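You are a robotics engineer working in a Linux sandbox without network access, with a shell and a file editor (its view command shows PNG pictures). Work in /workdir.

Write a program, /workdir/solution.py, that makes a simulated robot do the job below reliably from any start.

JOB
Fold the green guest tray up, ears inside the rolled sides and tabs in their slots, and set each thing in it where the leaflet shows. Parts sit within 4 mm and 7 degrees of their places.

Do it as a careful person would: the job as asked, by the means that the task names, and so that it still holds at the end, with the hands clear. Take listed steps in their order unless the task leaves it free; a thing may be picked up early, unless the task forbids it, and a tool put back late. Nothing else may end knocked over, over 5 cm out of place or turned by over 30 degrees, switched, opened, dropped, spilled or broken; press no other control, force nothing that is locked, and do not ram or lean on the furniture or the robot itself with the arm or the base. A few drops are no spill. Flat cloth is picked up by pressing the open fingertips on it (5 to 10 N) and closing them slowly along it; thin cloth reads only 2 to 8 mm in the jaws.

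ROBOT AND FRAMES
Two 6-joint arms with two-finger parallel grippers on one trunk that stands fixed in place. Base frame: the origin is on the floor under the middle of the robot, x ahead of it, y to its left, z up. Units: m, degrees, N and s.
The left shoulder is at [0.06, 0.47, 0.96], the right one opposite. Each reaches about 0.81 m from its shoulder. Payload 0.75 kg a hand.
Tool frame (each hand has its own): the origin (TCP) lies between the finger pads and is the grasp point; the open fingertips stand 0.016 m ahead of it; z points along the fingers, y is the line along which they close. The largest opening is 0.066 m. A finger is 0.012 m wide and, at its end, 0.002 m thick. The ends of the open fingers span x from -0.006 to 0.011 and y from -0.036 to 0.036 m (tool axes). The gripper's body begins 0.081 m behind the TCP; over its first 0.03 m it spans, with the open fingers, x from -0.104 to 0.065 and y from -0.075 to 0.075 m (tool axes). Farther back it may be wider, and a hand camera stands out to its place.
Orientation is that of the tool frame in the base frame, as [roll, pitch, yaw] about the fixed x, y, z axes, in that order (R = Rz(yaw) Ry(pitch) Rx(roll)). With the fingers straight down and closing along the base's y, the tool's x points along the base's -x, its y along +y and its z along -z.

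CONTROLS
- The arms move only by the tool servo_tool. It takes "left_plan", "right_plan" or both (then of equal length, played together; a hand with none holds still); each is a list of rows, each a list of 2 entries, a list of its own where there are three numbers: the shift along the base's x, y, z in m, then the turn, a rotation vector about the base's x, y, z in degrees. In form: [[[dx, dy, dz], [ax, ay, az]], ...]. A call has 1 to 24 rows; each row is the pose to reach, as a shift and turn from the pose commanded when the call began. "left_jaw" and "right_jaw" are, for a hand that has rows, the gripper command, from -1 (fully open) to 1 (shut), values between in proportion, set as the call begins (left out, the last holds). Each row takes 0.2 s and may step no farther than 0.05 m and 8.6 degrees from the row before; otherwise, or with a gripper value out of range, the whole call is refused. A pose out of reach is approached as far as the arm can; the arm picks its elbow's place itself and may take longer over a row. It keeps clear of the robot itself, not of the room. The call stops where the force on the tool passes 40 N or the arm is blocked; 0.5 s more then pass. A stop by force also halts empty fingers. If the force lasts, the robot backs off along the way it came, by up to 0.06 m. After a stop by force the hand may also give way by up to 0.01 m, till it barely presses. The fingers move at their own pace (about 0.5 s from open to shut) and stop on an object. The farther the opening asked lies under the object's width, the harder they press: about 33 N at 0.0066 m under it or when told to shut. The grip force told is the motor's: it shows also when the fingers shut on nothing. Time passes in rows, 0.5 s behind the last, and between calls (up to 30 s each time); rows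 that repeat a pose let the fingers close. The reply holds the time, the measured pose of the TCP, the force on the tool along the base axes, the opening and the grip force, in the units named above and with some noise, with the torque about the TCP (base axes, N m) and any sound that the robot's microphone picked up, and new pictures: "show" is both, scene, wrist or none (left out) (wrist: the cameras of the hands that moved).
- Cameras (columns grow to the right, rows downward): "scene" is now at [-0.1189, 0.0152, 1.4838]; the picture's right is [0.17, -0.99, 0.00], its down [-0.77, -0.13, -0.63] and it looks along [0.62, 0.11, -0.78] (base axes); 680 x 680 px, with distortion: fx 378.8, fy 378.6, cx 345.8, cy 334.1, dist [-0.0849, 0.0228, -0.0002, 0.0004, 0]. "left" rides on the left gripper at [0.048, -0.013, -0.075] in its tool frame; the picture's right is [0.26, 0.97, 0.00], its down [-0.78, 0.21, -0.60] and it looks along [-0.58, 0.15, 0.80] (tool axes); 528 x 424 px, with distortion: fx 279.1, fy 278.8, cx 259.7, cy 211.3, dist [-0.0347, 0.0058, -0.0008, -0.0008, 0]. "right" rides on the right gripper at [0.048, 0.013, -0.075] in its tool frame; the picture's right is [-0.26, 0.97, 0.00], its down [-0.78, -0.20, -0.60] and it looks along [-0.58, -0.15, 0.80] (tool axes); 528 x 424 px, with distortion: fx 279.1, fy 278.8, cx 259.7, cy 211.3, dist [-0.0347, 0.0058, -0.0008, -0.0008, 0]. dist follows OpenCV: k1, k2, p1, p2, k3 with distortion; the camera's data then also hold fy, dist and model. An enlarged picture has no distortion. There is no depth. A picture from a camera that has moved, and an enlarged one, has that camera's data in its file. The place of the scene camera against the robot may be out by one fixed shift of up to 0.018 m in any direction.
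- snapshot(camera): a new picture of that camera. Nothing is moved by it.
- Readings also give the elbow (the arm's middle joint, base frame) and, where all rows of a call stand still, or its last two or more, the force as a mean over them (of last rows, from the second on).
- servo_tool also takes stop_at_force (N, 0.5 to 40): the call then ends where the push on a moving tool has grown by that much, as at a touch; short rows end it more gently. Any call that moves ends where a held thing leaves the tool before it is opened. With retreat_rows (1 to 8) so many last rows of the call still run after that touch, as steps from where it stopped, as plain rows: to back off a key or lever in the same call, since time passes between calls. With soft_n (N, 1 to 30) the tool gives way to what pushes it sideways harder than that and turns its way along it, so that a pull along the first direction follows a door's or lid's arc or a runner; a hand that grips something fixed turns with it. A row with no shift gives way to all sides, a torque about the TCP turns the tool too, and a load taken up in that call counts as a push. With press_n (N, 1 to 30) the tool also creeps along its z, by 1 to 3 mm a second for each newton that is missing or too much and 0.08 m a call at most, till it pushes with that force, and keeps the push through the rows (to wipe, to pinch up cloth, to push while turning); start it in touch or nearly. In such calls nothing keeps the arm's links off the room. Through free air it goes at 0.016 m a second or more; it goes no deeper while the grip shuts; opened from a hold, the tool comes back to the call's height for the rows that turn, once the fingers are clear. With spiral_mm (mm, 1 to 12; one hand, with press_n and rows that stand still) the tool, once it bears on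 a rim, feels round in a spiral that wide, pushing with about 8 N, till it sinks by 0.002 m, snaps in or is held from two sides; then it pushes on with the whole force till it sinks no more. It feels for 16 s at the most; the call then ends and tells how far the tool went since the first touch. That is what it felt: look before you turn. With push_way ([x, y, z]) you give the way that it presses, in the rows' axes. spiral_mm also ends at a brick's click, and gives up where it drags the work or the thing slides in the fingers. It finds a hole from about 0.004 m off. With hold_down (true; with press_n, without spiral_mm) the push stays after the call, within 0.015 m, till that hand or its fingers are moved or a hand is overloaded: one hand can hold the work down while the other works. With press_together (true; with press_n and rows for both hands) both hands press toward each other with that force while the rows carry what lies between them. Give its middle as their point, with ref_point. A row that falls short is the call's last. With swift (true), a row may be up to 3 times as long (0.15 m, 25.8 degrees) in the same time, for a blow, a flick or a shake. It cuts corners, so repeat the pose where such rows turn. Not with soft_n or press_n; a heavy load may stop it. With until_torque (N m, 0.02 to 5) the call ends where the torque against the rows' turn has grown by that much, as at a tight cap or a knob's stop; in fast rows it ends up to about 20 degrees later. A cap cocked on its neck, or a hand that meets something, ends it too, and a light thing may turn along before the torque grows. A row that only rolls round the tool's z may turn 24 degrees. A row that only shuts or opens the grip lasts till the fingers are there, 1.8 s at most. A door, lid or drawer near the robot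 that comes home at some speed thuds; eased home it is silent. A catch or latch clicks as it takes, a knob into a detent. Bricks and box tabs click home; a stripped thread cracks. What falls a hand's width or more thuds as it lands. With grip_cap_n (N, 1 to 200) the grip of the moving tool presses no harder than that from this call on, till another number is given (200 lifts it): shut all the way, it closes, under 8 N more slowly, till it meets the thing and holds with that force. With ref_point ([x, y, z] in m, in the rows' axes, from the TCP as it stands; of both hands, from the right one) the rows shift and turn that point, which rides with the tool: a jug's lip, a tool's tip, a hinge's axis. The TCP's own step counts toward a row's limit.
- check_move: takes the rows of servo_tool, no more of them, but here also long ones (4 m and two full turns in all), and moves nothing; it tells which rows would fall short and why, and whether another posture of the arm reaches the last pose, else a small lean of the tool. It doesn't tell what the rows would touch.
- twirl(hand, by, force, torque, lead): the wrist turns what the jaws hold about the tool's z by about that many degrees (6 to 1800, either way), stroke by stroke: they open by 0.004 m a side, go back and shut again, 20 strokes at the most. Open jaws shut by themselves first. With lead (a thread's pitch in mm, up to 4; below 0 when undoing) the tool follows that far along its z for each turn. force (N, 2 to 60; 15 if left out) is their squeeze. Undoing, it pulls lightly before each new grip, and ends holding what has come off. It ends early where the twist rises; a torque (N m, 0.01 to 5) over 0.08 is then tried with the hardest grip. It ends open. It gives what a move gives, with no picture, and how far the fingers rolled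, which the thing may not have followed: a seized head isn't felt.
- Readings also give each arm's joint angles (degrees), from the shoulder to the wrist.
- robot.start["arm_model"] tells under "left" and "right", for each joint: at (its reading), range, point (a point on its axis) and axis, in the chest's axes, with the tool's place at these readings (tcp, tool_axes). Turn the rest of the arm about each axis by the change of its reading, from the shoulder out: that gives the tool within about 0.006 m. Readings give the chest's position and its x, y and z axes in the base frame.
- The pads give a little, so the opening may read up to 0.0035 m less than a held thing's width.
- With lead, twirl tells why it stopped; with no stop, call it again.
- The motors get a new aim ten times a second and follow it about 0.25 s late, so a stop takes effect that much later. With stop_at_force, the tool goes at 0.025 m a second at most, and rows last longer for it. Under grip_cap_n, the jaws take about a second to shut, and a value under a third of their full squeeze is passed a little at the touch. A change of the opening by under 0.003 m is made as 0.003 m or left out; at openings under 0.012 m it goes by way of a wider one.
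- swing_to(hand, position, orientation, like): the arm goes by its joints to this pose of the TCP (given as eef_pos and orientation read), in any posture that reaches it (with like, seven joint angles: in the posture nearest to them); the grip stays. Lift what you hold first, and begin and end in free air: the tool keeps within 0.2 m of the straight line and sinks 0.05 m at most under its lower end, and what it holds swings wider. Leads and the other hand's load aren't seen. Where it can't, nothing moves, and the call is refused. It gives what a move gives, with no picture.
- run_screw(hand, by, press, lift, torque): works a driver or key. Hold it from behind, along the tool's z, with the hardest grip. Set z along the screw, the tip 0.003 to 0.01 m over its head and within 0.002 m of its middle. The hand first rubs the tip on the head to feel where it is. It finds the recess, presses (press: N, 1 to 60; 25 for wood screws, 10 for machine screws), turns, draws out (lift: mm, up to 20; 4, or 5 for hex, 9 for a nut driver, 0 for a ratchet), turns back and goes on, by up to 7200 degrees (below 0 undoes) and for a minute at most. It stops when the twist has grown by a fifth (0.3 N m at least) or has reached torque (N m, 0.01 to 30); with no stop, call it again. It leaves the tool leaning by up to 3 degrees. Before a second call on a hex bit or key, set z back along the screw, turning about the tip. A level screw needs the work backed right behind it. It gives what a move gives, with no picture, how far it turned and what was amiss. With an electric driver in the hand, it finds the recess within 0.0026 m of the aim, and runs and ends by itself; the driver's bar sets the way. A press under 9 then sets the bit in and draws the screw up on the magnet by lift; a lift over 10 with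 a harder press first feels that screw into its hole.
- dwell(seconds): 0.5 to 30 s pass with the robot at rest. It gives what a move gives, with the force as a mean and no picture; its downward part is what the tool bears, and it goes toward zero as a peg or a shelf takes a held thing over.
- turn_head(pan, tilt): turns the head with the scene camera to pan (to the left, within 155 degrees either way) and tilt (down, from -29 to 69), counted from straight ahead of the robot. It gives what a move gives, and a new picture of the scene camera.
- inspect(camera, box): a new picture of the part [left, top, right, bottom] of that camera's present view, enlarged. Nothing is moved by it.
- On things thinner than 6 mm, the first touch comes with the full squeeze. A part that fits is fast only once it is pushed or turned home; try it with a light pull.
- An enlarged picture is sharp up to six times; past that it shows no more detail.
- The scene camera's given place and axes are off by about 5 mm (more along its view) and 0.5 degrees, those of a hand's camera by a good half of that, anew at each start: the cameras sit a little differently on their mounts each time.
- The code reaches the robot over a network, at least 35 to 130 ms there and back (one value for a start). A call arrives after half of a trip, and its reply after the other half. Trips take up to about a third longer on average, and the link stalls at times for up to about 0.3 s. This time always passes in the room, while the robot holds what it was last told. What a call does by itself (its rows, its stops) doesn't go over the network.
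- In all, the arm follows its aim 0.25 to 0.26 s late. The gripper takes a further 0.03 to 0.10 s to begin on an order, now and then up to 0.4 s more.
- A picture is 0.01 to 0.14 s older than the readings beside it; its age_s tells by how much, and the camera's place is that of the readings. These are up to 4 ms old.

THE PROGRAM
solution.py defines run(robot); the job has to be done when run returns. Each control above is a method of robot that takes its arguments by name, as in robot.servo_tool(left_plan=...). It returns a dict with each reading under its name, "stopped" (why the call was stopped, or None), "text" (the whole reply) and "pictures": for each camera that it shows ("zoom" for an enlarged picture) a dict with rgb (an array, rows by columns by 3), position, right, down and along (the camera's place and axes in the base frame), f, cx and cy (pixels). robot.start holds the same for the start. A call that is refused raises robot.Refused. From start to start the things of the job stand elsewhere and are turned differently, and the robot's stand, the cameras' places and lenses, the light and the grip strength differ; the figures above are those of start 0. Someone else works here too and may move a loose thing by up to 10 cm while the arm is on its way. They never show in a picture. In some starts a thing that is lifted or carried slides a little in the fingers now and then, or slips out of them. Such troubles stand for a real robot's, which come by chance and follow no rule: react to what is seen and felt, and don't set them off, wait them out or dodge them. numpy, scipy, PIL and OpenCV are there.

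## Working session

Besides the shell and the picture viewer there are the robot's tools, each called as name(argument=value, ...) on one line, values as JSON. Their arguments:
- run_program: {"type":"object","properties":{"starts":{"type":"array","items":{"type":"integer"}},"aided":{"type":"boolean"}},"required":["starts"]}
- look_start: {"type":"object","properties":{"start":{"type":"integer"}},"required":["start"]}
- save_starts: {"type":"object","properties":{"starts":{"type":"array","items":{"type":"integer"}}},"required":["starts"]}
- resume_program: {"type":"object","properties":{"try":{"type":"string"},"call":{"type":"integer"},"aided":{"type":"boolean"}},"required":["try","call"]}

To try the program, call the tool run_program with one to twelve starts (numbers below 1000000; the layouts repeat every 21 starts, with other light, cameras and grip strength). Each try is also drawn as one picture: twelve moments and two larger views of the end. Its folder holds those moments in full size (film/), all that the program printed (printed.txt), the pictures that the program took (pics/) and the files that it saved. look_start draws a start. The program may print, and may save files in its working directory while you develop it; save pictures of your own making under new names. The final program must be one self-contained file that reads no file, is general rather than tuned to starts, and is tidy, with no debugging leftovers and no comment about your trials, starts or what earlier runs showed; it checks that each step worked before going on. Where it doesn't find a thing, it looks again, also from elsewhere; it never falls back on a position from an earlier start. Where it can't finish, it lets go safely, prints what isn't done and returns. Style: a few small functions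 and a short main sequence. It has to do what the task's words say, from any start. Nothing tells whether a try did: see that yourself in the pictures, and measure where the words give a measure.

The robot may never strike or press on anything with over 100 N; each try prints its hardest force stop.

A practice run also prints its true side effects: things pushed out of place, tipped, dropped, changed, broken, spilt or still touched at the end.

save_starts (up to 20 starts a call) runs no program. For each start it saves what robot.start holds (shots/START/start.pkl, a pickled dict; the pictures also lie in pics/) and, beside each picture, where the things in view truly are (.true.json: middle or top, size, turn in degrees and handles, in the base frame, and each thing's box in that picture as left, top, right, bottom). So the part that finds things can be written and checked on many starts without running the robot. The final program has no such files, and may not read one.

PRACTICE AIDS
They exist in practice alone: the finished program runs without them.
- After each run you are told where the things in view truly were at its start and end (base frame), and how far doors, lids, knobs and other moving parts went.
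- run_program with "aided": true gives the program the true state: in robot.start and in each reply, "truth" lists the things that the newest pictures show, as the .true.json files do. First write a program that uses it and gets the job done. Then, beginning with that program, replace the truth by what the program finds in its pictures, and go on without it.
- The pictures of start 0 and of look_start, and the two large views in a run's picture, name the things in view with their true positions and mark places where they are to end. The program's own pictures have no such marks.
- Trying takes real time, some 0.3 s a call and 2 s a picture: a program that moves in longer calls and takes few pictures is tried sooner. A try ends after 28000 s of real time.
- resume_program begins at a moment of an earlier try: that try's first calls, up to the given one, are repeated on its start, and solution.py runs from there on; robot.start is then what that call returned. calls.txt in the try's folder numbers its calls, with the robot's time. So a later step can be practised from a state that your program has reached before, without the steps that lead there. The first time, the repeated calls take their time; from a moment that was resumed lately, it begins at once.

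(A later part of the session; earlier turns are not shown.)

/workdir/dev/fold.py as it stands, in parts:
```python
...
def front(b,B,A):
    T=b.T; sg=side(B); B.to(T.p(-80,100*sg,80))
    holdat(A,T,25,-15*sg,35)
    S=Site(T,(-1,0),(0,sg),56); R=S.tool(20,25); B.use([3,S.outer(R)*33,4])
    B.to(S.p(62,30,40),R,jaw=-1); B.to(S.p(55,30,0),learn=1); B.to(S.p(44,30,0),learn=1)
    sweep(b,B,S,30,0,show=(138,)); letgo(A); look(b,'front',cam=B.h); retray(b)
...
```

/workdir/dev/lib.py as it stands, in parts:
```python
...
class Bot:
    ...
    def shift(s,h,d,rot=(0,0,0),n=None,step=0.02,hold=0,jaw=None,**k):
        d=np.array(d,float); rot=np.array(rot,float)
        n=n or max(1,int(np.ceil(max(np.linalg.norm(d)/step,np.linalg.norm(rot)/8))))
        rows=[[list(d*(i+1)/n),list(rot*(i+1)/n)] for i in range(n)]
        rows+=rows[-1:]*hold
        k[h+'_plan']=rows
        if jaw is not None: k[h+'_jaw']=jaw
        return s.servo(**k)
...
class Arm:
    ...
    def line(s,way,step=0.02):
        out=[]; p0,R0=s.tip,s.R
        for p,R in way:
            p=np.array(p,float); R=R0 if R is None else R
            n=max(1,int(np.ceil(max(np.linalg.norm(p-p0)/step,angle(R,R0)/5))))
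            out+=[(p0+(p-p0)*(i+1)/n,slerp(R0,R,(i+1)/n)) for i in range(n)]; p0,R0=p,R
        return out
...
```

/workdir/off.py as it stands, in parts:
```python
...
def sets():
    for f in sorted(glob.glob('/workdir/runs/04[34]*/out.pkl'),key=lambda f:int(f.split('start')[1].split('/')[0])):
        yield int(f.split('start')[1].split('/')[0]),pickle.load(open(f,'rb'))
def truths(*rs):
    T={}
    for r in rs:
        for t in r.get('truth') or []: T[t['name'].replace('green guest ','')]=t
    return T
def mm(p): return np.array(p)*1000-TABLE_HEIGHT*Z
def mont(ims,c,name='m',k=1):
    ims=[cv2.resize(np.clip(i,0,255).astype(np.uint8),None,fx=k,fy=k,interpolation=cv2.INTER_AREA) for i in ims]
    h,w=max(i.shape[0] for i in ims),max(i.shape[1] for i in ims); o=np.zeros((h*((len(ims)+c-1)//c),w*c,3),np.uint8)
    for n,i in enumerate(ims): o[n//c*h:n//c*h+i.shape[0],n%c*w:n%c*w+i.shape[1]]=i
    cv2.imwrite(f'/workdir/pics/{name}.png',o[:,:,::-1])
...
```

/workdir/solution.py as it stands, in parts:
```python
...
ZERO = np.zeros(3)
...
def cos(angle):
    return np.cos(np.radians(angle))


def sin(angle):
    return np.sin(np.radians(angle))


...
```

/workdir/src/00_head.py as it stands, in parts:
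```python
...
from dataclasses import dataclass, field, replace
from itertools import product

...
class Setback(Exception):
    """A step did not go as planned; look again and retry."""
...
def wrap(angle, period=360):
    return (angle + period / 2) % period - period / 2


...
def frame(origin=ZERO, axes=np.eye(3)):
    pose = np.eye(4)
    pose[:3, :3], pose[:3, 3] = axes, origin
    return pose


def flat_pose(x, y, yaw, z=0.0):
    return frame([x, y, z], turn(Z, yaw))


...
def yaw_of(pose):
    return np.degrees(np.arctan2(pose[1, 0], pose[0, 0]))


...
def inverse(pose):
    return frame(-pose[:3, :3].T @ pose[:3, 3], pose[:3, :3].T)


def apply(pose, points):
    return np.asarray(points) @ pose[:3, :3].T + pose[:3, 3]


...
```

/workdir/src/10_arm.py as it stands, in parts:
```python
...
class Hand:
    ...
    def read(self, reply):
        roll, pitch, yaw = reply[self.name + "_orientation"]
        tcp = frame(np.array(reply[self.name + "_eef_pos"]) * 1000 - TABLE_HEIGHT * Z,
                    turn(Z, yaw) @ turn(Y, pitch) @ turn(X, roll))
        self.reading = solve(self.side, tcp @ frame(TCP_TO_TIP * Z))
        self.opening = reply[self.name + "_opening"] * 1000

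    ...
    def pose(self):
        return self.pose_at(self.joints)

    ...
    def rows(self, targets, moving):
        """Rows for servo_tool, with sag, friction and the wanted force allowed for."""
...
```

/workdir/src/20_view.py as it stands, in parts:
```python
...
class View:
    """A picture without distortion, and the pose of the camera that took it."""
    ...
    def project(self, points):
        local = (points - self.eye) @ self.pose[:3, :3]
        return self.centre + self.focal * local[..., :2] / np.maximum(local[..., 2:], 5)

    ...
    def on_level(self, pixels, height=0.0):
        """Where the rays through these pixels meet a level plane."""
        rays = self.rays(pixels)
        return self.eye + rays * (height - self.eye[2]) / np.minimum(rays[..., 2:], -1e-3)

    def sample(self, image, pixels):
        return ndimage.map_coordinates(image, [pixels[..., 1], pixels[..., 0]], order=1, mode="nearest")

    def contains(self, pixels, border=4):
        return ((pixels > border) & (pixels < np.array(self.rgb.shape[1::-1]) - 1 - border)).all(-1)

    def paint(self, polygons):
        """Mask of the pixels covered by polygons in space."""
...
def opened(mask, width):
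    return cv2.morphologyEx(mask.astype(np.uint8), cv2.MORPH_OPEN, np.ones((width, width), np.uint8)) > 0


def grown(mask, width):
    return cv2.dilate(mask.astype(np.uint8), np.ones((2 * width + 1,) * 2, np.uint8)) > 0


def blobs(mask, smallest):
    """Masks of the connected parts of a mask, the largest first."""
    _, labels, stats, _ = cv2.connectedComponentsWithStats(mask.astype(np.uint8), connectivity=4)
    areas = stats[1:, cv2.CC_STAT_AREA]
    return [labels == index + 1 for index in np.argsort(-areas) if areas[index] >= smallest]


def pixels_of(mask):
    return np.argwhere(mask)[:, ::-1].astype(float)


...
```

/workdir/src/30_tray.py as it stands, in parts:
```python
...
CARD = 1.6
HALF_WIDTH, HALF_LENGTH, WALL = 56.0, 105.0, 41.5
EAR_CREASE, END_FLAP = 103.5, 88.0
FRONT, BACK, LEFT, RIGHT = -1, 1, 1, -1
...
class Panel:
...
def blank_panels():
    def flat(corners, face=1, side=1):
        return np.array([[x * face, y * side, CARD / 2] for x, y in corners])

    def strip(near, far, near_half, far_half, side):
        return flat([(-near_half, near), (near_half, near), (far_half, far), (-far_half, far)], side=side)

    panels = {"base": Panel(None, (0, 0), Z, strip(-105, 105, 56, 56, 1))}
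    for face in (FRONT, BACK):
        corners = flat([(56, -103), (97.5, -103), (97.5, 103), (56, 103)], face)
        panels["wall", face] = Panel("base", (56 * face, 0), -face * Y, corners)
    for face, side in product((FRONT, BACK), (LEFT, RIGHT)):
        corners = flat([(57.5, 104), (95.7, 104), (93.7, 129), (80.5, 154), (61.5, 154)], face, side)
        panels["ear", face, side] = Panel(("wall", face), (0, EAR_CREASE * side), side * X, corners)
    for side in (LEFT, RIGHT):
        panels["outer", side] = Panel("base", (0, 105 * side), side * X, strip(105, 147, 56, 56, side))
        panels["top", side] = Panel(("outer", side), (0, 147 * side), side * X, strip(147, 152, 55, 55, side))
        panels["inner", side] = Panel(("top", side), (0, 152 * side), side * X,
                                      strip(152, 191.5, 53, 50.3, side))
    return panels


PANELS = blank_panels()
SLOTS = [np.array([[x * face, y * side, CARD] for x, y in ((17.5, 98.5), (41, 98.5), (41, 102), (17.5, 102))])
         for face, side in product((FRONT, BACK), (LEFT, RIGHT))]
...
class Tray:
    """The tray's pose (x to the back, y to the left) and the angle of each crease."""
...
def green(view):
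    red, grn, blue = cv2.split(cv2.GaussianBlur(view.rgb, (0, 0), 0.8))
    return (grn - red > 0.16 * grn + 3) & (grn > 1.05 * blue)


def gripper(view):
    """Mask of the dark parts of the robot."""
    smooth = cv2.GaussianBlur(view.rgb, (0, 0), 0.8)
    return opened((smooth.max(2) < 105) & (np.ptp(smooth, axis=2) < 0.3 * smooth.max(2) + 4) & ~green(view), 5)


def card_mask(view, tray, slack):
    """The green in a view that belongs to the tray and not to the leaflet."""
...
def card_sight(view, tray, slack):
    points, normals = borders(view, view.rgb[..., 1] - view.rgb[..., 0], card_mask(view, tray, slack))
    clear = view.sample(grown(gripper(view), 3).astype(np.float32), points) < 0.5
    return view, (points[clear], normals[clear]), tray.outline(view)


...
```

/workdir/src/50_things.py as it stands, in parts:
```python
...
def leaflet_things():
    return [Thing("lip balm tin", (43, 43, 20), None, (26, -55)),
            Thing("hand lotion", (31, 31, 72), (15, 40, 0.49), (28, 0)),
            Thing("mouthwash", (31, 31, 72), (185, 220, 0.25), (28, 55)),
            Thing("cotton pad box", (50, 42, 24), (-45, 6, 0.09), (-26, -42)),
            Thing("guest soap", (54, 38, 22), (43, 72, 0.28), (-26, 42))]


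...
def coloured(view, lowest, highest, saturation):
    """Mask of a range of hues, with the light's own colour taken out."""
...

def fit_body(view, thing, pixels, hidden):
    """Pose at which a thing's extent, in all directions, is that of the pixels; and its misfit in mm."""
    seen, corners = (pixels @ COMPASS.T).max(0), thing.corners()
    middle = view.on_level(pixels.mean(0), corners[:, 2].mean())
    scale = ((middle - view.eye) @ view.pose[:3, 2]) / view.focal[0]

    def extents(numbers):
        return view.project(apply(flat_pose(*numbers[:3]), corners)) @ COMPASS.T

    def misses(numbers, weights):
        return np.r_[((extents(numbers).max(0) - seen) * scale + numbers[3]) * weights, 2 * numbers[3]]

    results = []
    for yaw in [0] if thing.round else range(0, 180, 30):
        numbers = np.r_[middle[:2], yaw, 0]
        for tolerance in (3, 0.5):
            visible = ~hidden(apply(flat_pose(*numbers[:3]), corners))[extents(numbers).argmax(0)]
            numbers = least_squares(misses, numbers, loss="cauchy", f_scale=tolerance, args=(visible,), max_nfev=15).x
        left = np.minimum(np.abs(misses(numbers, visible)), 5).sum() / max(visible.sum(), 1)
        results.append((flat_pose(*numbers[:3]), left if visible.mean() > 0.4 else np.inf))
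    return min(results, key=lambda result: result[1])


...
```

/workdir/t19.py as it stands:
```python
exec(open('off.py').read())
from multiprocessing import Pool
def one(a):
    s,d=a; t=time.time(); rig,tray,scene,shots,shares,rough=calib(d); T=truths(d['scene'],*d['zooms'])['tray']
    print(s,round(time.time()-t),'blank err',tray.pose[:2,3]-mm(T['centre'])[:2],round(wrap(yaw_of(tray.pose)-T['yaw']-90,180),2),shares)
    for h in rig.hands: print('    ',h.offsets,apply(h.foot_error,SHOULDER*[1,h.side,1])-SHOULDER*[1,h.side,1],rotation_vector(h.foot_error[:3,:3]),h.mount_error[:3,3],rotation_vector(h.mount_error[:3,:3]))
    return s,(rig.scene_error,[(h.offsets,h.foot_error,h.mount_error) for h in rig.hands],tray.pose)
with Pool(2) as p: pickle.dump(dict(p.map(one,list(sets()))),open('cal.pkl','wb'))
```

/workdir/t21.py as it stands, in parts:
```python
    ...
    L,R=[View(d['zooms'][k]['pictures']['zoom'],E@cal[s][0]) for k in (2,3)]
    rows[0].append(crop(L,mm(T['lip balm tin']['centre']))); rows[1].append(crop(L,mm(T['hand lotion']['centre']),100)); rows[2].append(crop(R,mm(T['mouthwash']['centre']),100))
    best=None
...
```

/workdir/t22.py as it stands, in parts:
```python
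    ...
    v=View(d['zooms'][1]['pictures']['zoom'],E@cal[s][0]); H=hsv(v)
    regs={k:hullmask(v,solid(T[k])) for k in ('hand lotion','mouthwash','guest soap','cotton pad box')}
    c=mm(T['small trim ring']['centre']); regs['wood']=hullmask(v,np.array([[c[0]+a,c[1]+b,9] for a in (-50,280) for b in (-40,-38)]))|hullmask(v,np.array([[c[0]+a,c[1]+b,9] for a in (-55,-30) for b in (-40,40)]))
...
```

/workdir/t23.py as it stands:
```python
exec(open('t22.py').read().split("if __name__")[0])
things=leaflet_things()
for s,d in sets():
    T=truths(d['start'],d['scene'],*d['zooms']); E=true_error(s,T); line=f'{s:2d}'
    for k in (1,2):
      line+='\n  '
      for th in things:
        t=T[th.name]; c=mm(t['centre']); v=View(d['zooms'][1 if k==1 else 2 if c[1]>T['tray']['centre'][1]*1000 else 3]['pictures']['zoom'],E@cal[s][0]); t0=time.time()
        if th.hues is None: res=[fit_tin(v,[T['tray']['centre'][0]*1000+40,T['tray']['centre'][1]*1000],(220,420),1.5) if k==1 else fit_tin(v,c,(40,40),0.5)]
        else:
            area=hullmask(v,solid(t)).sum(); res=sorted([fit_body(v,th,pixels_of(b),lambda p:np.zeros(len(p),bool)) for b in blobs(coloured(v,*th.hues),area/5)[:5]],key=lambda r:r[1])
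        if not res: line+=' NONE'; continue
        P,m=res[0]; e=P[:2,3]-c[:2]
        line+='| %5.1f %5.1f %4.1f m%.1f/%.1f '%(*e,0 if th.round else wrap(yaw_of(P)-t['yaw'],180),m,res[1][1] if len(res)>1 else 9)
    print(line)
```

```bash
cd /workdir && cat >> off.py <<'EOF'
cal=pickle.load(open('/workdir/cal.pkl','rb'))
def true_error(s,T):
    c=mm(T['tray']['centre']); return flat_pose(c[0],c[1],wrap(T['tray']['yaw']+90,180))@inverse(cal[s][2])
def crop(v,P,size=80,n=150,im=None):
    u=v.project(P); w=v.focal[0]*size/((P-v.eye)@v.pose[:3,2])
    return cv2.resize(cv2.getRectSubPix(v.rgb if im is None else im,(int(w),int(w)),tuple(map(float,u))),(n,n),interpolation=cv2.INTER_CUBIC)
def solid(t,shrink=1.5):
    l,w,h=np.array(t['size'])*1000; c=mm(t['centre']); P=flat_pose(c[0],c[1],t['yaw'])
    if l==w:
        h=50 if h>50 else h; a=np.arange(0,360,15); return apply(P,np.vstack([np.c_[cos(a)*(l/2-shrink),sin(a)*(l/2-shrink),z+0*a] for z in (shrink,h-shrink)]))
    return apply(P,np.array(list(product((-l/2+shrink,l/2-shrink),(-w/2+shrink,w/2-shrink),(shrink,h-shrink)))))
def hullmask(v,P):
    m=np.zeros(v.rgb.shape[:2],np.uint8); cv2.fillConvexPoly(m,cv2.convexHull(v.project(P).astype(np.float32)).astype(int),1); return m>0
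EOF
sed -i "1s/.*/exec(open('off.py').read())/" t23.py; time OMP_NUM_THREADS=1 python3 t23.py
```

```text
 0
  | -136.3 177.9  0.0 m0.6/9.0 |   1.5   8.9  0.0 m2.8/3.6 |  -0.9   2.1  0.0 m0.8/9.0 |  -2.9   2.1 -1.9 m0.6/9.0 |  -1.7  -3.3  0.9 m1.0/9.0 
  |  -0.2  -1.8  0.0 m0.6/9.0 |   2.6   8.1  0.0 m2.8/3.7 |  -0.4   2.4  0.0 m0.5/9.0 |  -2.3   2.6 -1.3 m0.2/9.0 |  -1.0  -2.9  0.1 m0.8/9.0 
 1
  |   1.8  -2.0  0.0 m0.7/9.0 |   1.4  -2.7  0.0 m1.9/3.8 |  14.7  -3.7  0.0 m3.3/9.0 |  -5.3   3.4  0.4 m0.8/9.0 |   0.4  -2.6 -0.3 m0.7/9.0 
  |   0.9  -2.8  0.0 m0.7/9.0 |   1.2  -2.5  0.0 m0.7/3.6 |   9.7  -2.2  0.0 m3.3/9.0 |  -3.5   3.2  0.4 m0.4/1.6 |   1.4  -2.1 -0.4 m0.4/9.0 
 6
  |   2.2  -1.8  0.0 m0.6/9.0 |  -0.9  -4.2  0.0 m0.6/3.6 |  -2.4   1.0  0.0 m0.8/9.0 |  -1.3   1.9 -3.0 m0.7/9.0 |   0.3  -3.2 -2.9 m0.8/9.0 
  |   2.1  -1.2  0.0 m0.6/9.0 |  -0.5  -3.4  0.0 m0.6/3.4 |  -1.9   1.7  0.0 m0.5/9.0 |  -0.9   2.7 -1.1 m0.4/9.0 |   0.3  -3.0 -0.7 m0.4/9.0 
 7
  |  -0.5  -2.0  0.0 m0.6/9.0 |  -0.8  -3.8  0.0 m2.1/3.6 |  -3.1   0.8  0.0 m0.8/9.0 |  -2.3   3.4 -1.6 m0.6/9.0 |  -1.6  -4.2  0.0 m0.5/1.5 
  |  -1.2  -2.2  0.0 m0.6/9.0 |  -2.2  -3.4  0.0 m1.8/3.5 |  -2.3   1.2  0.0 m0.5/9.0 |  -1.7   2.8 -0.8 m0.5/9.0 |  -1.3  -3.4 -0.8 m0.4/9.0 
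10
  |  -0.8  -0.5  0.0 m0.6/9.0 |  23.7   5.2  0.0 m1.8/3.7 |  -2.4   1.5  0.0 m0.9/9.0 |  -1.1   1.5  0.1 m0.5/9.0 |  -0.9  -1.8 -2.4 m0.8/1.7 
  |  -1.0  -1.0  0.0 m0.6/9.0 |  24.6   5.8  0.0 m1.7/3.8 |  -1.4   2.0  0.0 m0.5/9.0 |  -0.3   1.5 -0.1 m0.3/9.0 |  -1.0  -1.6 -0.9 m0.4/9.0 
11
  |  -1.5  -0.5  0.0 m0.6/9.0 |  18.6   8.9  0.0 m1.8/2.2 |  -0.6   1.5  0.0 m0.8/9.0 |  -0.5   1.9 -1.7 m0.5/9.0 |  -2.5  -3.5 -0.7 m0.7/1.8 
  |  -1.7  -1.1  0.0 m0.6/9.0 |  14.8   9.2  0.0 m2.6/3.4 |  -0.1   2.0  0.0 m0.5/9.0 |   0.0   2.0 -0.8 m0.4/9.0 |  -2.1  -3.3 -0.3 m0.4/9.0 
12
  |   1.0  -2.2  0.0 m0.6/9.0 |  -0.7  -3.5  0.0 m0.6/3.4 |  -1.0   1.6  0.0 m1.0/9.0 |  -2.9   2.7  0.9 m0.6/9.0 |  -0.7  -3.0 -1.0 m0.5/1.6 
  |   0.6  -2.3  0.0 m0.6/9.0 |  -0.3  -3.1  0.0 m0.7/3.7 |  -0.6   1.9  0.0 m0.5/9.0 |  -1.7   2.5  0.9 m0.4/9.0 |  -0.0  -2.6 -1.0 m0.4/9.0 
13
  |  -1.8  -1.2  0.0 m0.6/9.0 |  14.4   7.0  0.0 m2.5/3.5 |  13.1  -2.0  0.0 m3.2/9.0 |  -0.2   1.7  0.5 m0.5/9.0 |  -1.4  -4.5 -1.1 m0.7/1.6 
  |  -1.4  -2.1  0.0 m0.6/9.0 |  -1.7  -2.7  0.0 m0.9/3.5 |   5.4   2.8  0.0 m2.5/9.0 |   0.4   1.9 -0.0 m0.3/9.0 |  -1.0  -3.9 -0.2 m0.4/9.0 
15
  |  -2.0  -2.0  0.0 m0.6/9.0 |   0.4  -4.2  0.0 m2.2/3.2 |  -0.4   1.0  0.0 m0.8/9.0 |  -0.1   1.1  2.2 m0.4/9.0 |  -2.6  -4.7  1.8 m1.1/1.7 
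  |  -2.5  -2.3  0.0 m0.6/9.0 |  -0.9  -3.7  0.0 m2.0/3.7 |  -0.3   1.8  0.0 m0.6/9.0 |   0.6   1.1  1.0 m0.3/9.0 |  -2.2  -4.5  0.2 m0.8/9.0 
18
  |   0.9  -2.0  0.0 m0.6/9.0 |   4.1  -1.4  0.0 m1.9/3.4 |   9.8  -4.5  0.0 m3.4/9.0 |  -5.3   1.0 -0.7 m0.4/1.8 |  -1.1  -3.9 -1.1 m0.5/1.6 
  |   0.1  -2.4  0.0 m0.6/9.0 |   1.4  -2.3  0.0 m0.8/3.7 |  -3.3   2.6  0.0 m0.5/9.0 |  -4.8   1.4 -0.5 m0.3/1.8 |  -0.9  -3.3 -0.9 m0.4/9.0 
19
  |  -3.0  -2.0  0.0 m0.6/9.0 |  -4.1  -2.0  0.0 m0.9/3.7 |  17.1  -5.6  0.0 m3.4/9.0 |  -1.0   2.4  1.5 m0.5/9.0 |  -3.2  -4.9 -1.3 m0.7/1.7 
  |  -3.3  -2.4  0.0 m0.6/9.0 |  -3.5  -1.6  0.0 m1.9/3.6 |  19.3  -5.2  0.0 m3.2/9.0 |  -0.2   2.5  1.0 m0.3/9.0 |  -3.2  -4.4 -0.1 m0.4/9.0 
real	0m22.177s
user	0m21.441s
sys	0m1.009s
```

```bash
cd /workdir && cat > t24.py <<'EOF'
exec(open('off.py').read())
R=[]
for s,d in sets():
    T=truths(d['start'],d['scene'],*d['zooms']); E=true_error(s,T)
    v=View(d['zooms'][0]['pictures']['zoom'],cal[s][0]); e=inverse(v.stated)@v.pose
    tray=Tray(cal[s][2]); _,(p,n),_=card_sight(v,tray,6); q=apply(inverse(tray.pose),v.on_level(p,1.6)); q0=apply(inverse(tray.pose),v.on_level(p,0))
    a=np.abs(q); f=lambda m,k,Q=a:np.median(Q[m,k]) if m.sum()>2 else np.nan
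    row=[f((a[:,1]>185)&(a[:,0]<12)&(q[:,1]*sg>0),1) for sg in (1,-1)]+[f((a[:,1]<90)&(q[:,0]>90),0),f((a[:,1]<90)&(q[:,0]<-90),0),f((a[:,1]<90)&(q[:,0]<-90),0,np.abs(q0))]+[f((a[:,0]>66)&(a[:,0]<78)&(q[:,1]*sg>148),1) for sg in (1,-1)]+[f((a[:,0]>20)&(a[:,0]<38)&(abs(q[:,1]*sg-100)<5),1) for sg in (1,-1)]
    print(s,e[:3,3],np.array(row)); R.append(np.r_[e[:3,3],row])
print(np.nanmean(R,0))
EOF
python3 t24.py
```

```text
0 [-13.69  -3.75   3.96] [191.46 191.17  97.44  97.32  96.19 153.76 153.84  98.73  98.54]
1 [  8.93   4.96 -13.08] [191.3  191.32  97.21  97.55  96.41 153.82 153.82  98.47 102.08]
6 [ 5.94 12.77  0.68] [191.27 191.33  97.35  97.36  96.42 153.89 153.8   98.65  98.48]
7 [ 2.   -4.49 11.77] [191.12 191.36  97.46  97.36  96.36 153.76 153.93  98.57  98.59]
10 [-11.98   8.54 -11.4 ] [191.45 191.11  97.42  97.32  96.33 153.74 153.84 100.37 100.32]
11 [-1.87  3.77  1.  ] [191.28 191.18  97.41  97.33  96.42 153.78 153.83 100.34  98.47]
12 [-2.23 13.46 -5.91] [191.3  191.32  97.4   97.29  96.18 153.77 153.92 102.1   98.58]
13 [ 5.24 -5.24 10.52] [191.27 191.29  97.38  97.38  96.39 153.93 153.75 102.24 100.27]
15 [ 5.54 -3.32 17.92] [191.31 191.39  97.42  97.36  96.39 153.89 153.85 102.2   98.53]
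18 [-7.03  4.26  5.73] [191.27 191.34  97.41  97.33  96.22 153.71 153.94 100.26 100.39]
19 [-2.32 -2.   16.79] [191.35 191.35  97.42  97.32  96.34 153.84 153.91 100.36 102.11]
[ -1.04   2.63   3.45 191.31 191.29  97.39  97.36  96.33 153.81 153.86 100.21  99.67]
```

```bash
cd /workdir && cat > t24.py <<'EOF'
exec(open('off.py').read())
import json
A={}
for s in range(20):
    T={}
    for f in glob.glob(f'/workdir/shots/{s}/pics/*.true.json'):
        for t in json.load(open(f))['things']: T[t['name'].replace('green guest ','')]=t
    if s in cal:
        d=dict(sets())[s]; T=truths(d['start'],d['scene'],*d['zooms'])
    c=mm(T['tray']['centre']); P=inverse(flat_pose(c[0],c[1],wrap(T['tray']['yaw']+90,180)))
    for k,t in T.items():
        if 'now' in t:
            key=k.replace('left ','').replace('right ','').replace('front ','').replace('back ','')
            A.setdefault(key,[]).append(np.abs(np.r_[apply(P,mm(t['centre'])),apply(P,mm(t['pivot'])),apply(P,mm(t['handles'][0])) if 'handles' in t else ZERO]))
for k,v in A.items(): print(k,len(v),np.mean(v,0))
EOF
python3 t24.py
```

```text
tray ear 56 [ 75.39 127.32   1.    77.45 103.47   1.    71.37 147.39   1.  ]
tray inner wall 32 [  0.85 173.18   1.     0.72 152.56   1.     0.85 186.     1.  ]
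tray wall top 32 [  0.68 150.25   1.     0.68 147.86   1.     0.     0.     0.  ]
tray outer wall 34 [  0.55 127.03   1.     0.5  105.88   1.     0.     0.     0.  ]
tray wall 20 [77.05  0.43  1.   56.    0.35  1.    0.    0.    0.  ]
```

```bash
cd /workdir && python3 - <<'EOF'
s=open('src/30_tray.py').read()
s=s.replace("56.0, 105.0, 41.5","56.0, 105.9, 42.1").replace("103.5, 88.0","103.5, 87.1")
s=s.replace("strip(-105, 105, 56, 56, 1)","strip(-105.9, 105.9, 56, 56, 1)")
s=s.replace("[(56, -103), (97.5, -103), (97.5, 103), (56, 103)]","[(56, -103.5), (98.2, -103.5), (98.2, 103.5), (56, 103.5)]")
s=s.replace("[(57.5, 104), (95.7, 104), (93.7, 129), (80.5, 154), (61.5, 154)]","[(58, 103.5), (96.5, 103.5), (94.4, 130), (81.1, 155.2), (62, 155.2)]")
s=s.replace("(0, 105 * side), side * X, strip(105, 147, 56, 56, side)","(0, 105.9 * side), side * X, strip(105.9, 147.9, 56.4, 56.4, side)")
s=s.replace("(0, 147 * side), side * X, strip(147, 152, 55, 55, side)","(0, 147.9 * side), side * X, strip(147.9, 152.6, 55.4, 55.4, side)")
s=s.replace("(0, 152 * side)","(0, 152.6 * side)").replace("strip(152, 191.5, 53, 50.3, side)","strip(152.6, 193, 53.4, 50.7, side)")
s=s.replace("((17.5, 98.5), (41, 98.5), (41, 102), (17.5, 102))","((17.6, 99.3), (41.3, 99.3), (41.3, 102.8), (17.6, 102.8))")
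open('src/30_tray.py','w').write(s)
s=open('src/50_things.py').read()
s=s.replace('''def fit_body(view, thing, pixels, hidden):''','''def patches(view, thing):
    """Pixels of each patch of a thing's colour; a label does not part a bottle's patch."""
    mask, found = coloured(view, *thing.hues), []
    for blob in blobs(mask, 30)[:8]:
        pixels = pixels_of(blob)
        middle = view.on_level(pixels.mean(0), 25)
        reach = view.focal[0] / np.linalg.norm(middle - view.eye)
        if len(pixels) > 100 * reach**2:
            found.append(pixels)
    pairs = [np.vstack(pair) for pair in combinations(found, 2)] if thing.tall else []
    return found + [pixels for pixels in pairs if np.ptp(pixels, axis=0).max() < 80 * reach]


def fit_body(view, thing, pixels, hidden):''')
open('src/50_things.py','w').write(s)
s=open('src/00_head.py').read()
s=s.replace("import product","import combinations, product")
open('src/00_head.py','w').write(s)
s=open('t23.py').read()
s=s.replace("fit_body(v,th,pixels_of(b),lambda p:np.zeros(len(p),bool)) for b in blobs(coloured(v,*th.hues),area/5)[:5]]","fit_body(v,th,b,lambda p:np.zeros(len(p),bool)) for b in patches(v,th)]")
s=s.replace("    print(line)","    print(line.replace('\\n  ','',1))")
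open('t23.py','w').write(s)
EOF
export OMP_NUM_THREADS=1 OPENBLAS_NUM_THREADS=1; python3 t19.py | grep blank | cut -c1-50 | tr '\n' ';' ; python3 t23.py
```

```text
0 25 blank err [ 6.03 -3.1 ] -0.42 True;1 19 blank err [-4.66  0.78] 0.64 True;12 19 blank err [ 1.73 -1.74] -0.07 True;13 18 blank err [-2.1  -1.97] -0.08 True;19 18 blank err [-0.87  2.45] -0.15 True;6 18 blank err [ 3.16 -0.46] 0.16 True;7 17 blank err [ 0.56 -2.38] -0.15 True;10 21 blank err [-4.58 -0.98] -0.27 True;11 18 blank err [4.2  1.65] 0.03 True;15 19 blank err [3.56 1.19] -0.3 True;18 18 blank err [ 6.58 -2.06] -0.23 True; 0|   0.5   0.5  0.0 m0.6/9.0 |   3.1  10.9  0.0 m2.8/2.8 |  -1.4  -0.2  0.0 m0.8/3.4 |  -2.8  -0.2 -1.8 m0.6/1.5 |  -2.1  -1.6  1.0 m1.0/1.5 
  |   0.2   0.0  0.0 m0.6/9.0 | -31.9  33.4  0.0 m2.7/2.8 |  -1.0   0.1  0.0 m0.5/2.5 |  -2.2   0.3 -1.3 m0.2/1.6 |  -1.4  -1.1  0.1 m0.8/1.6 
 1|   2.5   0.2  0.0 m0.7/9.0 |   2.3  -1.0  0.0 m1.9/2.5 |  -3.3  -0.9  0.0 m0.8/3.0 |  -5.4   1.0  0.5 m0.8/1.6 |  -0.2  -0.8 -0.3 m0.7/1.4 
  |   2.4   1.0  0.0 m0.7/9.0 |   2.0  -1.0  0.0 m0.7/2.0 |  -2.9  -0.6  0.0 m0.4/2.9 |  -3.6   0.9  0.4 m0.4/1.6 |   0.8  -0.4 -0.5 m0.4/1.8 
 6|   1.5   0.4  0.0 m0.6/9.0 |   0.3  -2.4  0.0 m0.6/2.7 |  -2.1  -1.0  0.0 m0.8/3.4 |  -1.9   0.0 -3.0 m0.7/1.5 |  -0.1  -1.2 -2.9 m0.8/1.5 
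  |   1.2   0.8  0.0 m0.6/9.0 |   0.7  -1.6  0.0 m0.6/3.1 |  -1.7  -0.4  0.0 m0.5/2.9 |  -1.5   0.8 -1.1 m0.4/1.9 |  -0.1  -1.0 -0.7 m0.3/1.5 
 7|   0.0   0.0  0.0 m0.6/9.0 |   1.2  -1.5  0.0 m2.1/2.9 |  -2.3  -1.0  0.0 m0.8/3.4 |  -2.3   1.3 -1.6 m0.5/1.6 |  -1.5  -2.4  0.2 m0.4/1.5 
  |  -0.5  -0.4  0.0 m0.6/9.0 |  -0.6  -1.5  0.0 m1.8/3.5 |  -1.5  -0.6  0.0 m0.5/2.9 |  -1.7   0.7 -0.7 m0.4/1.6 |  -1.2  -1.7 -0.8 m0.4/1.5 
10|   0.0   1.8  0.0 m0.6/9.0 |  25.6   7.1  0.0 m1.8/2.9 |  -1.7  -0.2  0.0 m0.9/3.3 |  -1.4  -0.2  0.1 m0.5/1.6 |   0.1   0.3 -2.4 m0.8/1.6 
  |  -0.5   0.9  0.0 m0.6/9.0 |  26.5   7.8  0.0 m1.7/2.0 |  -0.8   0.2  0.0 m0.5/2.5 |  -0.6  -0.2 -0.1 m0.3/1.6 |  -0.1   0.4 -0.9 m0.3/1.6 
11|  -0.5   1.2  0.0 m0.6/9.0 |  20.1  11.3  0.0 m1.8/2.2 |  -0.3  -0.3  0.0 m0.8/3.3 |  -1.0   0.3 -1.7 m0.5/1.5 |  -2.8  -1.2 -0.7 m0.6/1.6 
  |  -1.0   1.0  0.0 m0.6/9.0 |  -1.5   0.1  0.0 m1.2/2.6 |   0.3   0.2  0.0 m0.5/2.5 |  -0.5   0.3 -0.7 m0.3/1.7 |  -2.5  -1.0 -0.2 m0.4/1.6 
12|   1.0   0.8  0.0 m0.6/9.0 |   0.0  -1.6  0.0 m0.6/2.3 |  -1.1  -0.3  0.0 m1.0/3.4 |  -3.7   0.8  0.9 m0.6/1.6 |  -1.2  -1.0 -0.9 m0.4/1.4 
  |   0.7  -0.2  0.0 m0.6/9.0 |   0.5  -1.2  0.0 m0.7/2.4 |  -0.7  -0.0  0.0 m0.5/2.9 |  -2.4   0.7  0.9 m0.3/1.7 |  -0.5  -0.6 -0.9 m0.4/1.8 
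13|  -1.0   0.2  0.0 m0.6/9.0 |  16.1   9.3  0.0 m2.5/2.8 |  13.0  -4.7  0.0 m3.2/3.2 |  -0.9  -0.0  0.4 m0.4/1.6 |  -1.9  -2.3 -1.1 m0.7/1.5 
  |  -1.3   0.1  0.0 m0.6/9.0 |  -0.2  -0.4  0.0 m1.0/3.3 | 312.2  65.7  0.0 m2.3/2.5 |  -0.3   0.1 -0.0 m0.3/1.7 |  -1.5  -1.7 -0.2 m0.4/1.4 
15|  -0.6   0.3  0.0 m0.6/9.0 |   0.7  -1.9  0.0 m2.2/2.9 |   1.3  -0.7  0.0 m0.8/3.4 |  -0.6  -0.6  2.1 m0.4/1.5 |  -2.9  -2.5  1.9 m1.0/1.5 
  |  -1.1   0.0  0.0 m0.6/9.0 |  -2.1  -1.1  0.0 m2.0/3.6 |   1.3   0.1  0.0 m0.6/2.4 |   0.2  -0.7  1.0 m0.3/1.7 |  -2.4  -2.2  0.2 m0.8/1.5 
18|   2.5   0.0  0.0 m0.6/9.0 |   2.6   0.2  0.0 m2.0/2.9 |  -3.7   0.0  0.0 m0.7/3.1 |  -4.2  -1.2 -0.6 m0.4/1.6 |  -0.6  -2.1 -1.1 m0.5/1.5 
  |   1.5  -0.5  0.0 m0.6/9.0 |   0.7  -0.2  0.0 m0.8/3.7 |  -3.2   0.4  0.0 m0.5/2.9 |  -3.6  -0.8 -0.5 m0.3/1.8 |  -0.3  -1.5 -0.9 m0.4/1.5 
19|  -2.5   0.0  0.0 m0.6/9.0 |  -2.7   0.2  0.0 m0.9/2.1 |   0.3   1.1  0.0 m1.1/3.4 |  -1.1   0.6  1.5 m0.5/1.6 |  -3.9  -2.7 -1.3 m0.7/1.6 
  |  -3.1  -0.1  0.0 m0.6/9.0 |  -2.1   0.6  0.0 m1.9/3.3 |   0.4   1.3  0.0 m0.6/2.3 |  -0.3   0.7  1.0 m0.2/1.8 |  -3.8  -2.2 -0.0 m0.4/1.4 
```

```bash
cd /workdir && cat > t25.py <<'EOF'
exec(open('off.py').read())
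things=leaflet_things(); rows=[[] for _ in range(5)]
for s,d in sets():
    T=truths(d['start'],d['scene'],*d['zooms']); E=true_error(s,T)
    for r,th in zip((0,2,3,4),things[1:]):
        t=T[th.name]; c=mm(t['centre']); v=View(d['zooms'][2 if c[1]>T['tray']['centre'][1]*1000 else 3]['pictures']['zoom'],E@cal[s][0])
        m=coloured(v,*th.hues); im=v.rgb.copy(); im[m&grown(~m,1)]=(0,0,255) if r!=2 else (255,0,0); rows[r].append(crop(v,c,100,150,im))
        if r==0:
            sm=cv2.GaussianBlur(v.rgb,(0,0),.8); h=cv2.cvtColor(sm,cv2.COLOR_RGB2HSV); rows[1].append(crop(v,c,100,150,np.dstack([np.clip((h[...,0]-15)*6,0,255),h[...,1]*330,h[...,1]*0]).astype(np.float32)))
mont(sum(rows,[]),11)
EOF
python3 t25.py
```

```text
(no output)
```

View /workdir/pics/m.png

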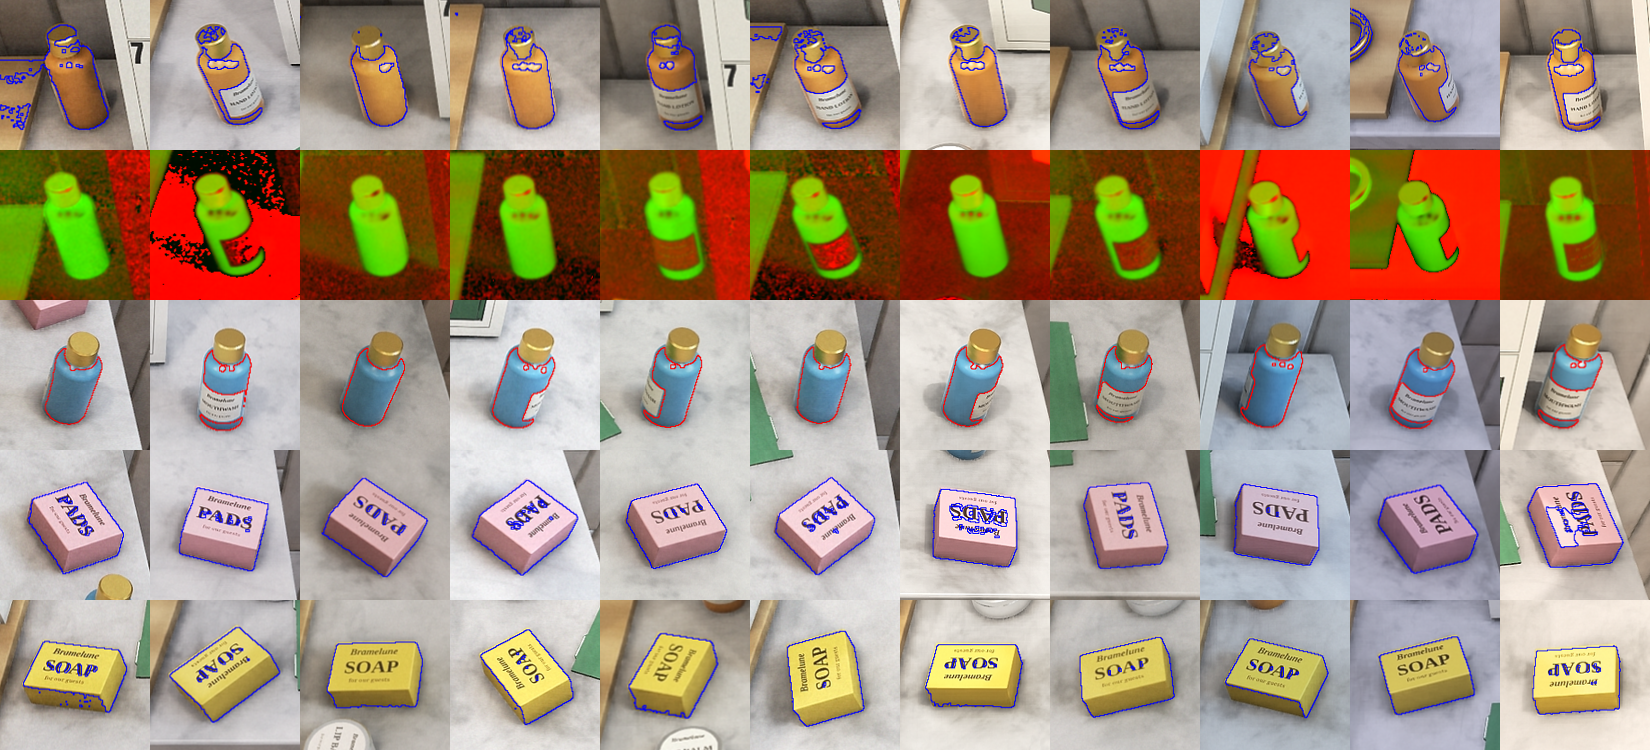

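```bash
cd /workdir && cat > src/50_things.py <<'EOF'
# ---------------------------------------------------------------- the things for the tray

COMPASS = np.array([[cos(angle), sin(angle)] for angle in range(0, 360, 10)])
BOTTLE_SHOULDER, CAP_WIDTH, TIN_LABEL = 51.0, 20.0, 18.5


@dataclass(eq=False)
class Thing:
    """A thing to put in: its size, its look and the place that the leaflet gives it in the tray."""
    name: str
    size: tuple                 # length, width, height
    hues: tuple                 # lowest and highest hue and least saturation; None for the tin
    place: tuple
    pose: np.ndarray = None     # middle of its foot, x along its length

    @property
    def round(self):
        return self.size[0] == self.size[1]

    @property
    def bottle(self):
        return self.size[2] > BOTTLE_SHOULDER

    def corners(self):
        """Points that span it, in its own frame."""
        length, width, height = self.size
        if not self.round:
            return np.array(list(product((-length / 2, length / 2), (-width / 2, width / 2), (0, height))))
        top = [(width, BOTTLE_SHOULDER), (CAP_WIDTH + 3, height)] if self.bottle else [(width, height)]
        return np.vstack([np.c_[across / 2 * COMPASS, [level] * len(COMPASS)] for across, level in [(width, 1)] + top])


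def leaflet_things():
    return [Thing("lip balm tin", (43, 43, 20), None, (26, -55)),
            Thing("hand lotion", (31, 31, 72), (15, 40, 0.45), (28, 0)),
            Thing("mouthwash", (31, 31, 72), (185, 220, 0.25), (28, 55)),
            Thing("cotton pad box", (50, 42, 24), (-45, 6, 0.09), (-26, -42)),
            Thing("guest soap", (54, 38, 22), (39, 72, 0.3), (-26, 42))]


def coloured(view, lowest, highest, saturation):
    """Mask of a range of hues, with the light's own colour taken out."""
    smooth = cv2.GaussianBlur(view.rgb, (0, 0), 0.8)
    neutral = smooth[np.ptp(smooth, axis=2) < 0.25 * smooth.max(2) + 1]
    white = np.median(neutral[neutral.sum(1) >= np.percentile(neutral.sum(1), 60)], 0)
    hue, colourful, value = cv2.split(cv2.cvtColor(smooth / white, cv2.COLOR_RGB2HSV))
    return opened(((hue - lowest) % 360 < highest - lowest) & (colourful > saturation) & (value > 0.25), 2)


def patches(view, thing, blind):
    """Pixels of each patch of a thing's colour, and of pairs of them, as a label may part a bottle's."""
    found = [pixels_of(blob) for blob in blobs(coloured(view, *thing.hues) & ~blind, 30)[:8]]
    for pixels in found + [np.vstack(pair) for pair in combinations(found, 2) if thing.bottle]:
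        scale = np.linalg.norm(view.on_level(pixels.mean(0), 25) - view.eye) / view.focal[0]
        if len(pixels) * scale**2 > 250 and np.ptp(pixels, axis=0).max() * scale < 130:
            yield pixels


def fit_body(view, thing, pixels, blind):
    """Pose at which a thing reaches as far in each direction as the pixels do, and the misfit in mm."""
    seen, corners = (pixels @ COMPASS.T).max(0), thing.corners()
    middle = view.on_level(pixels.mean(0), 0.45 * thing.size[2])
    scale = ((middle - view.eye) @ view.pose[:3, 2]) / view.focal[0]

    def drawn(numbers):
        return view.project(apply(flat_pose(*numbers[:3]), corners))

    def misses(numbers, plain):
        return np.r_[(((drawn(numbers) @ COMPASS.T).max(0) - seen) * scale + numbers[3])[plain], 3 * numbers[3]]

    results = []
    for yaw in [0] if thing.round else range(0, 180, 30):
        numbers = np.r_[middle[:2], yaw, 0]
        for tolerance in (3, 1, 0.5):
            points = drawn(numbers)
            plain = view.contains(points) & (view.sample(blind, points) == 0) & (corners[:, 2] <= BOTTLE_SHOULDER)
            plain = plain[(points @ COMPASS.T).argmax(0)]
            numbers = least_squares(misses, numbers, loss="cauchy", f_scale=tolerance, args=(plain,), max_nfev=10).x
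        misfit = np.minimum(np.abs(misses(numbers, plain)), 5).mean()
        results.append((flat_pose(*numbers[:3]), misfit if plain.mean() > 0.4 else np.inf))
    return min(results, key=lambda result: result[1])


def fit_tin(view, middle, spread):
    """Where the tin's white label stands out from its rim all round, and a misfit like that of the others."""
    spacing = 0.5 if max(spread) < 60 else 1.5
    points = np.dstack(np.meshgrid(*(middle[k] + np.arange(-spread[k], spread[k], spacing) for k in (0, 1)), 20.0, indexing="ij"))
    light = cv2.GaussianBlur(np.log(view.sample(view.rgb.min(2), view.project(points)) + 10), (0, 0), 0.6 / spacing)

    def ring(radius):
        return np.array([ndimage.shift(light, -radius * way / spacing, order=1, mode="nearest") for way in COMPASS[::2]])

    contrast = np.clip(ring(TIN_LABEL - 1.5) - ring(TIN_LABEL + 1.5), -0.3, 0.1).mean(0)
    best = np.unravel_index(np.argmax(contrast), contrast.shape)
    peaks = ndimage.label(contrast >= contrast[best] - 0.02)[0]
    return flat_pose(*points[peaks == peaks[best]].mean(0)[:2], 0), 0.08 / max(contrast[best], 1e-3)


def spot(view, thing, blind, middle, spread):
    """A thing's pose if it shows plainly within a spread round a point, else None."""
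    if thing.hues:
        results = [fit_body(view, thing, pixels, grown(blind, 3).astype(np.uint8)) for pixels in patches(view, thing, blind)]
    else:
        results = [fit_tin(view, middle, np.add(spread, 22))]
    results = [(pose, misfit) for pose, misfit in results if misfit < 1.4 and all(abs(pose[:2, 3] - middle[:2]) < spread)]
    return min(results, key=lambda result: result[1])[0] if results else None


EOF
cat > src/55_room.py <<'EOF'
# ---------------------------------------------------------------- the surroundings

def on_grid(view, image, xs, ys, height):
    """An image as it lies on a level plane, with a row for each x."""
    return view.sample(image.astype(np.float32), view.project(np.dstack(np.meshgrid(xs, ys, height, indexing="ij"))))


def table_edge(view, middle):
    """The x at which the table's bright top ends in front."""
    xs, ys = middle[0] - np.arange(30, 280, 0.5), middle[1] + np.arange(-200, 200, 4)
    light = on_grid(view, view.rgb.mean(2), xs, ys, 0)
    bare = on_grid(view, grown(green(view), 3), xs, ys, 0) == 0
    fall = np.percentile((1 - light[8:] / (light[:-8] + 1)) * bare[8:] * bare[:-8], 60, axis=1)
    if fall.max() < 0.12:
        raise Setback("the table's edge does not show")
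    first = np.argmax(fall > 0.12)
    peak = slice(max(first - 4, 0), first + 14)
    return np.average(xs[4:-4][peak], weights=np.maximum(fall[peak] - 0.08, 0))


def board_edge(view, middle, edge):
    """The y at which the wooden board of the next workplace begins."""
    ys = middle[1] + np.arange(150, 600, 1.0)
    wood = on_grid(view, coloured(view, 25, 48, 0.22), edge + np.arange(20, 240, 2.0), ys, 9).mean(0) > 0.7
    return ys[np.argmax(wood)] if wood.any() else ys[-1]


def leaflet_pose(view, tray):
    """Middle of the leaflet's foot, from the three green drawings of its lowest row."""
    drawings = grown(green(view) & ~card_mask(view, tray, 6), 2)
    middles = sorted((view.on_level(pixels_of(blob).mean(0), 43) for blob in blobs(drawings, 500)), key=lambda point: point[0])
    row = np.array(sorted(middles[:3], key=lambda point: point[1]))
    if len(row) < 3 or not 230 < np.linalg.norm(row[2] - row[0]) < 310:
        raise Setback("the leaflet does not show")
    way = row[2] - row[0]
    return flat_pose(*row.mean(0)[:2], np.degrees(np.arctan2(-way[0], way[1])))


EOF
cat > t23.py <<'EOF'
exec(open('off.py').read())
things=leaflet_things()
for s,d in sets():
    T=truths(d['start'],d['scene'],*d['zooms']); E=true_error(s,T); line=''
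    wide=View(d['zooms'][1]['pictures']['zoom'],E@cal[s][0]); tray=Tray(E@cal[s][2]); c0=tray.pose[:3,3]; ring=mm(T['small trim ring']['centre'])
    edge=table_edge(wide,c0); board=board_edge(wide,c0,edge); L=leaflet_pose(wide,tray); t=[t for k,t in T.items() if 'leaflet' in k and 'tray' in k]
    print(s,'edge %.1f board %.1f'%(edge-ring[0]+72,board-ring[1]+44),L[:2,3]-[edge,0],round(yaw_of(L),1),t and (apply(inverse(L),mm(t[0]['centre'])),t[0]['yaw']+90))
    for k in (1,2):
      line+='\n  '
      for th in things:
        t=T[th.name]; c=mm(t['centre']); v=View(d['zooms'][1 if k==1 else 2 if c[1]>T['tray']['centre'][1]*1000 else 3]['pictures']['zoom'],E@cal[s][0])
        blind=v.paint([np.array([[edge,board-3,9],[edge+420,board-3,9],[edge+420,board+600,9],[edge,board+600,9]])])|gripper(v)
        P=spot(v,th,blind,*(([edge+190,c0[1]],(200,450)) if k==1 else (c,(25,25))))
        line+='|      NONE       ' if P is None else '| %5.1f %5.1f %4.1f'%(*(P[:2,3]-c[:2]),0 if th.round else wrap(yaw_of(P)-t['yaw'],180))
    print(line[1:])
EOF
OMP_NUM_THREADS=1 python3 t23.py
```

```text
Traceback (most recent call last):
  File "/workdir/t23.py", line 6, in <module>
    edge=table_edge(wide,c0); board=board_edge(wide,c0,edge); L=leaflet_pose(wide,tray); t=[t for k,t in T.items() if 'leaflet' in k and 'tray' in k]
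                                                                ~~~~~~~~~~~~^^^^^^^^^^^
  File "<string>", line 851, in leaflet_pose
Setback: the leaflet does not show
```

```bash
cd /workdir && cat > t25.py <<'EOF'
exec(open('off.py').read())
ims=[]
for s,d in sets():
    T=truths(d['start'],d['scene'],*d['zooms']); E=true_error(s,T)
    v=View(d['zooms'][4]['pictures']['zoom'],E@cal[s][0]); tray=Tray(E@cal[s][2])
    m=green(v); im=v.rgb.copy(); im[m&grown(~m,1)]=(255,0,0)
    if s in (0,15,18): ims.append(im)
    print(s,[ (k,t['centre'],t['yaw']) for k,t in T.items() if 'leaflet' in k])
mont(ims,3,k=0.7)
EOF
python3 t25.py
```

```text
0 []
1 []
6 [('guest tray leaflet', [0.592, -0.045, 0.888], -90.0), ('flush plate leaflet', [0.584, 0.545, 0.897], -90.0)]
7 [('guest tray leaflet', [0.677, -0.1, 0.888], -92.0)]
10 [('flush plate leaflet', [0.684, 0.595, 0.897], -90.0)]
11 [('guest tray leaflet', [0.577, 0.096, 0.888], -88.0), ('flush plate leaflet', [0.584, 0.695, 0.897], -90.0)]
12 [('flush plate leaflet', [0.684, 0.595, 0.897], -90.0)]
13 [('flush plate leaflet', [0.634, 0.645, 0.897], -90.0)]
15 [('guest tray leaflet', [0.635, -0.031, 0.888], -92.0), ('flush plate leaflet', [0.634, 0.545, 0.897], -90.0)]
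18 [('flush plate leaflet', [0.684, 0.545, 0.897], -90.0)]
19 [('guest tray leaflet', [0.632, -0.089, 0.888], -91.0), ('flush plate leaflet', [0.634, 0.495, 0.897], -90.0)]
```

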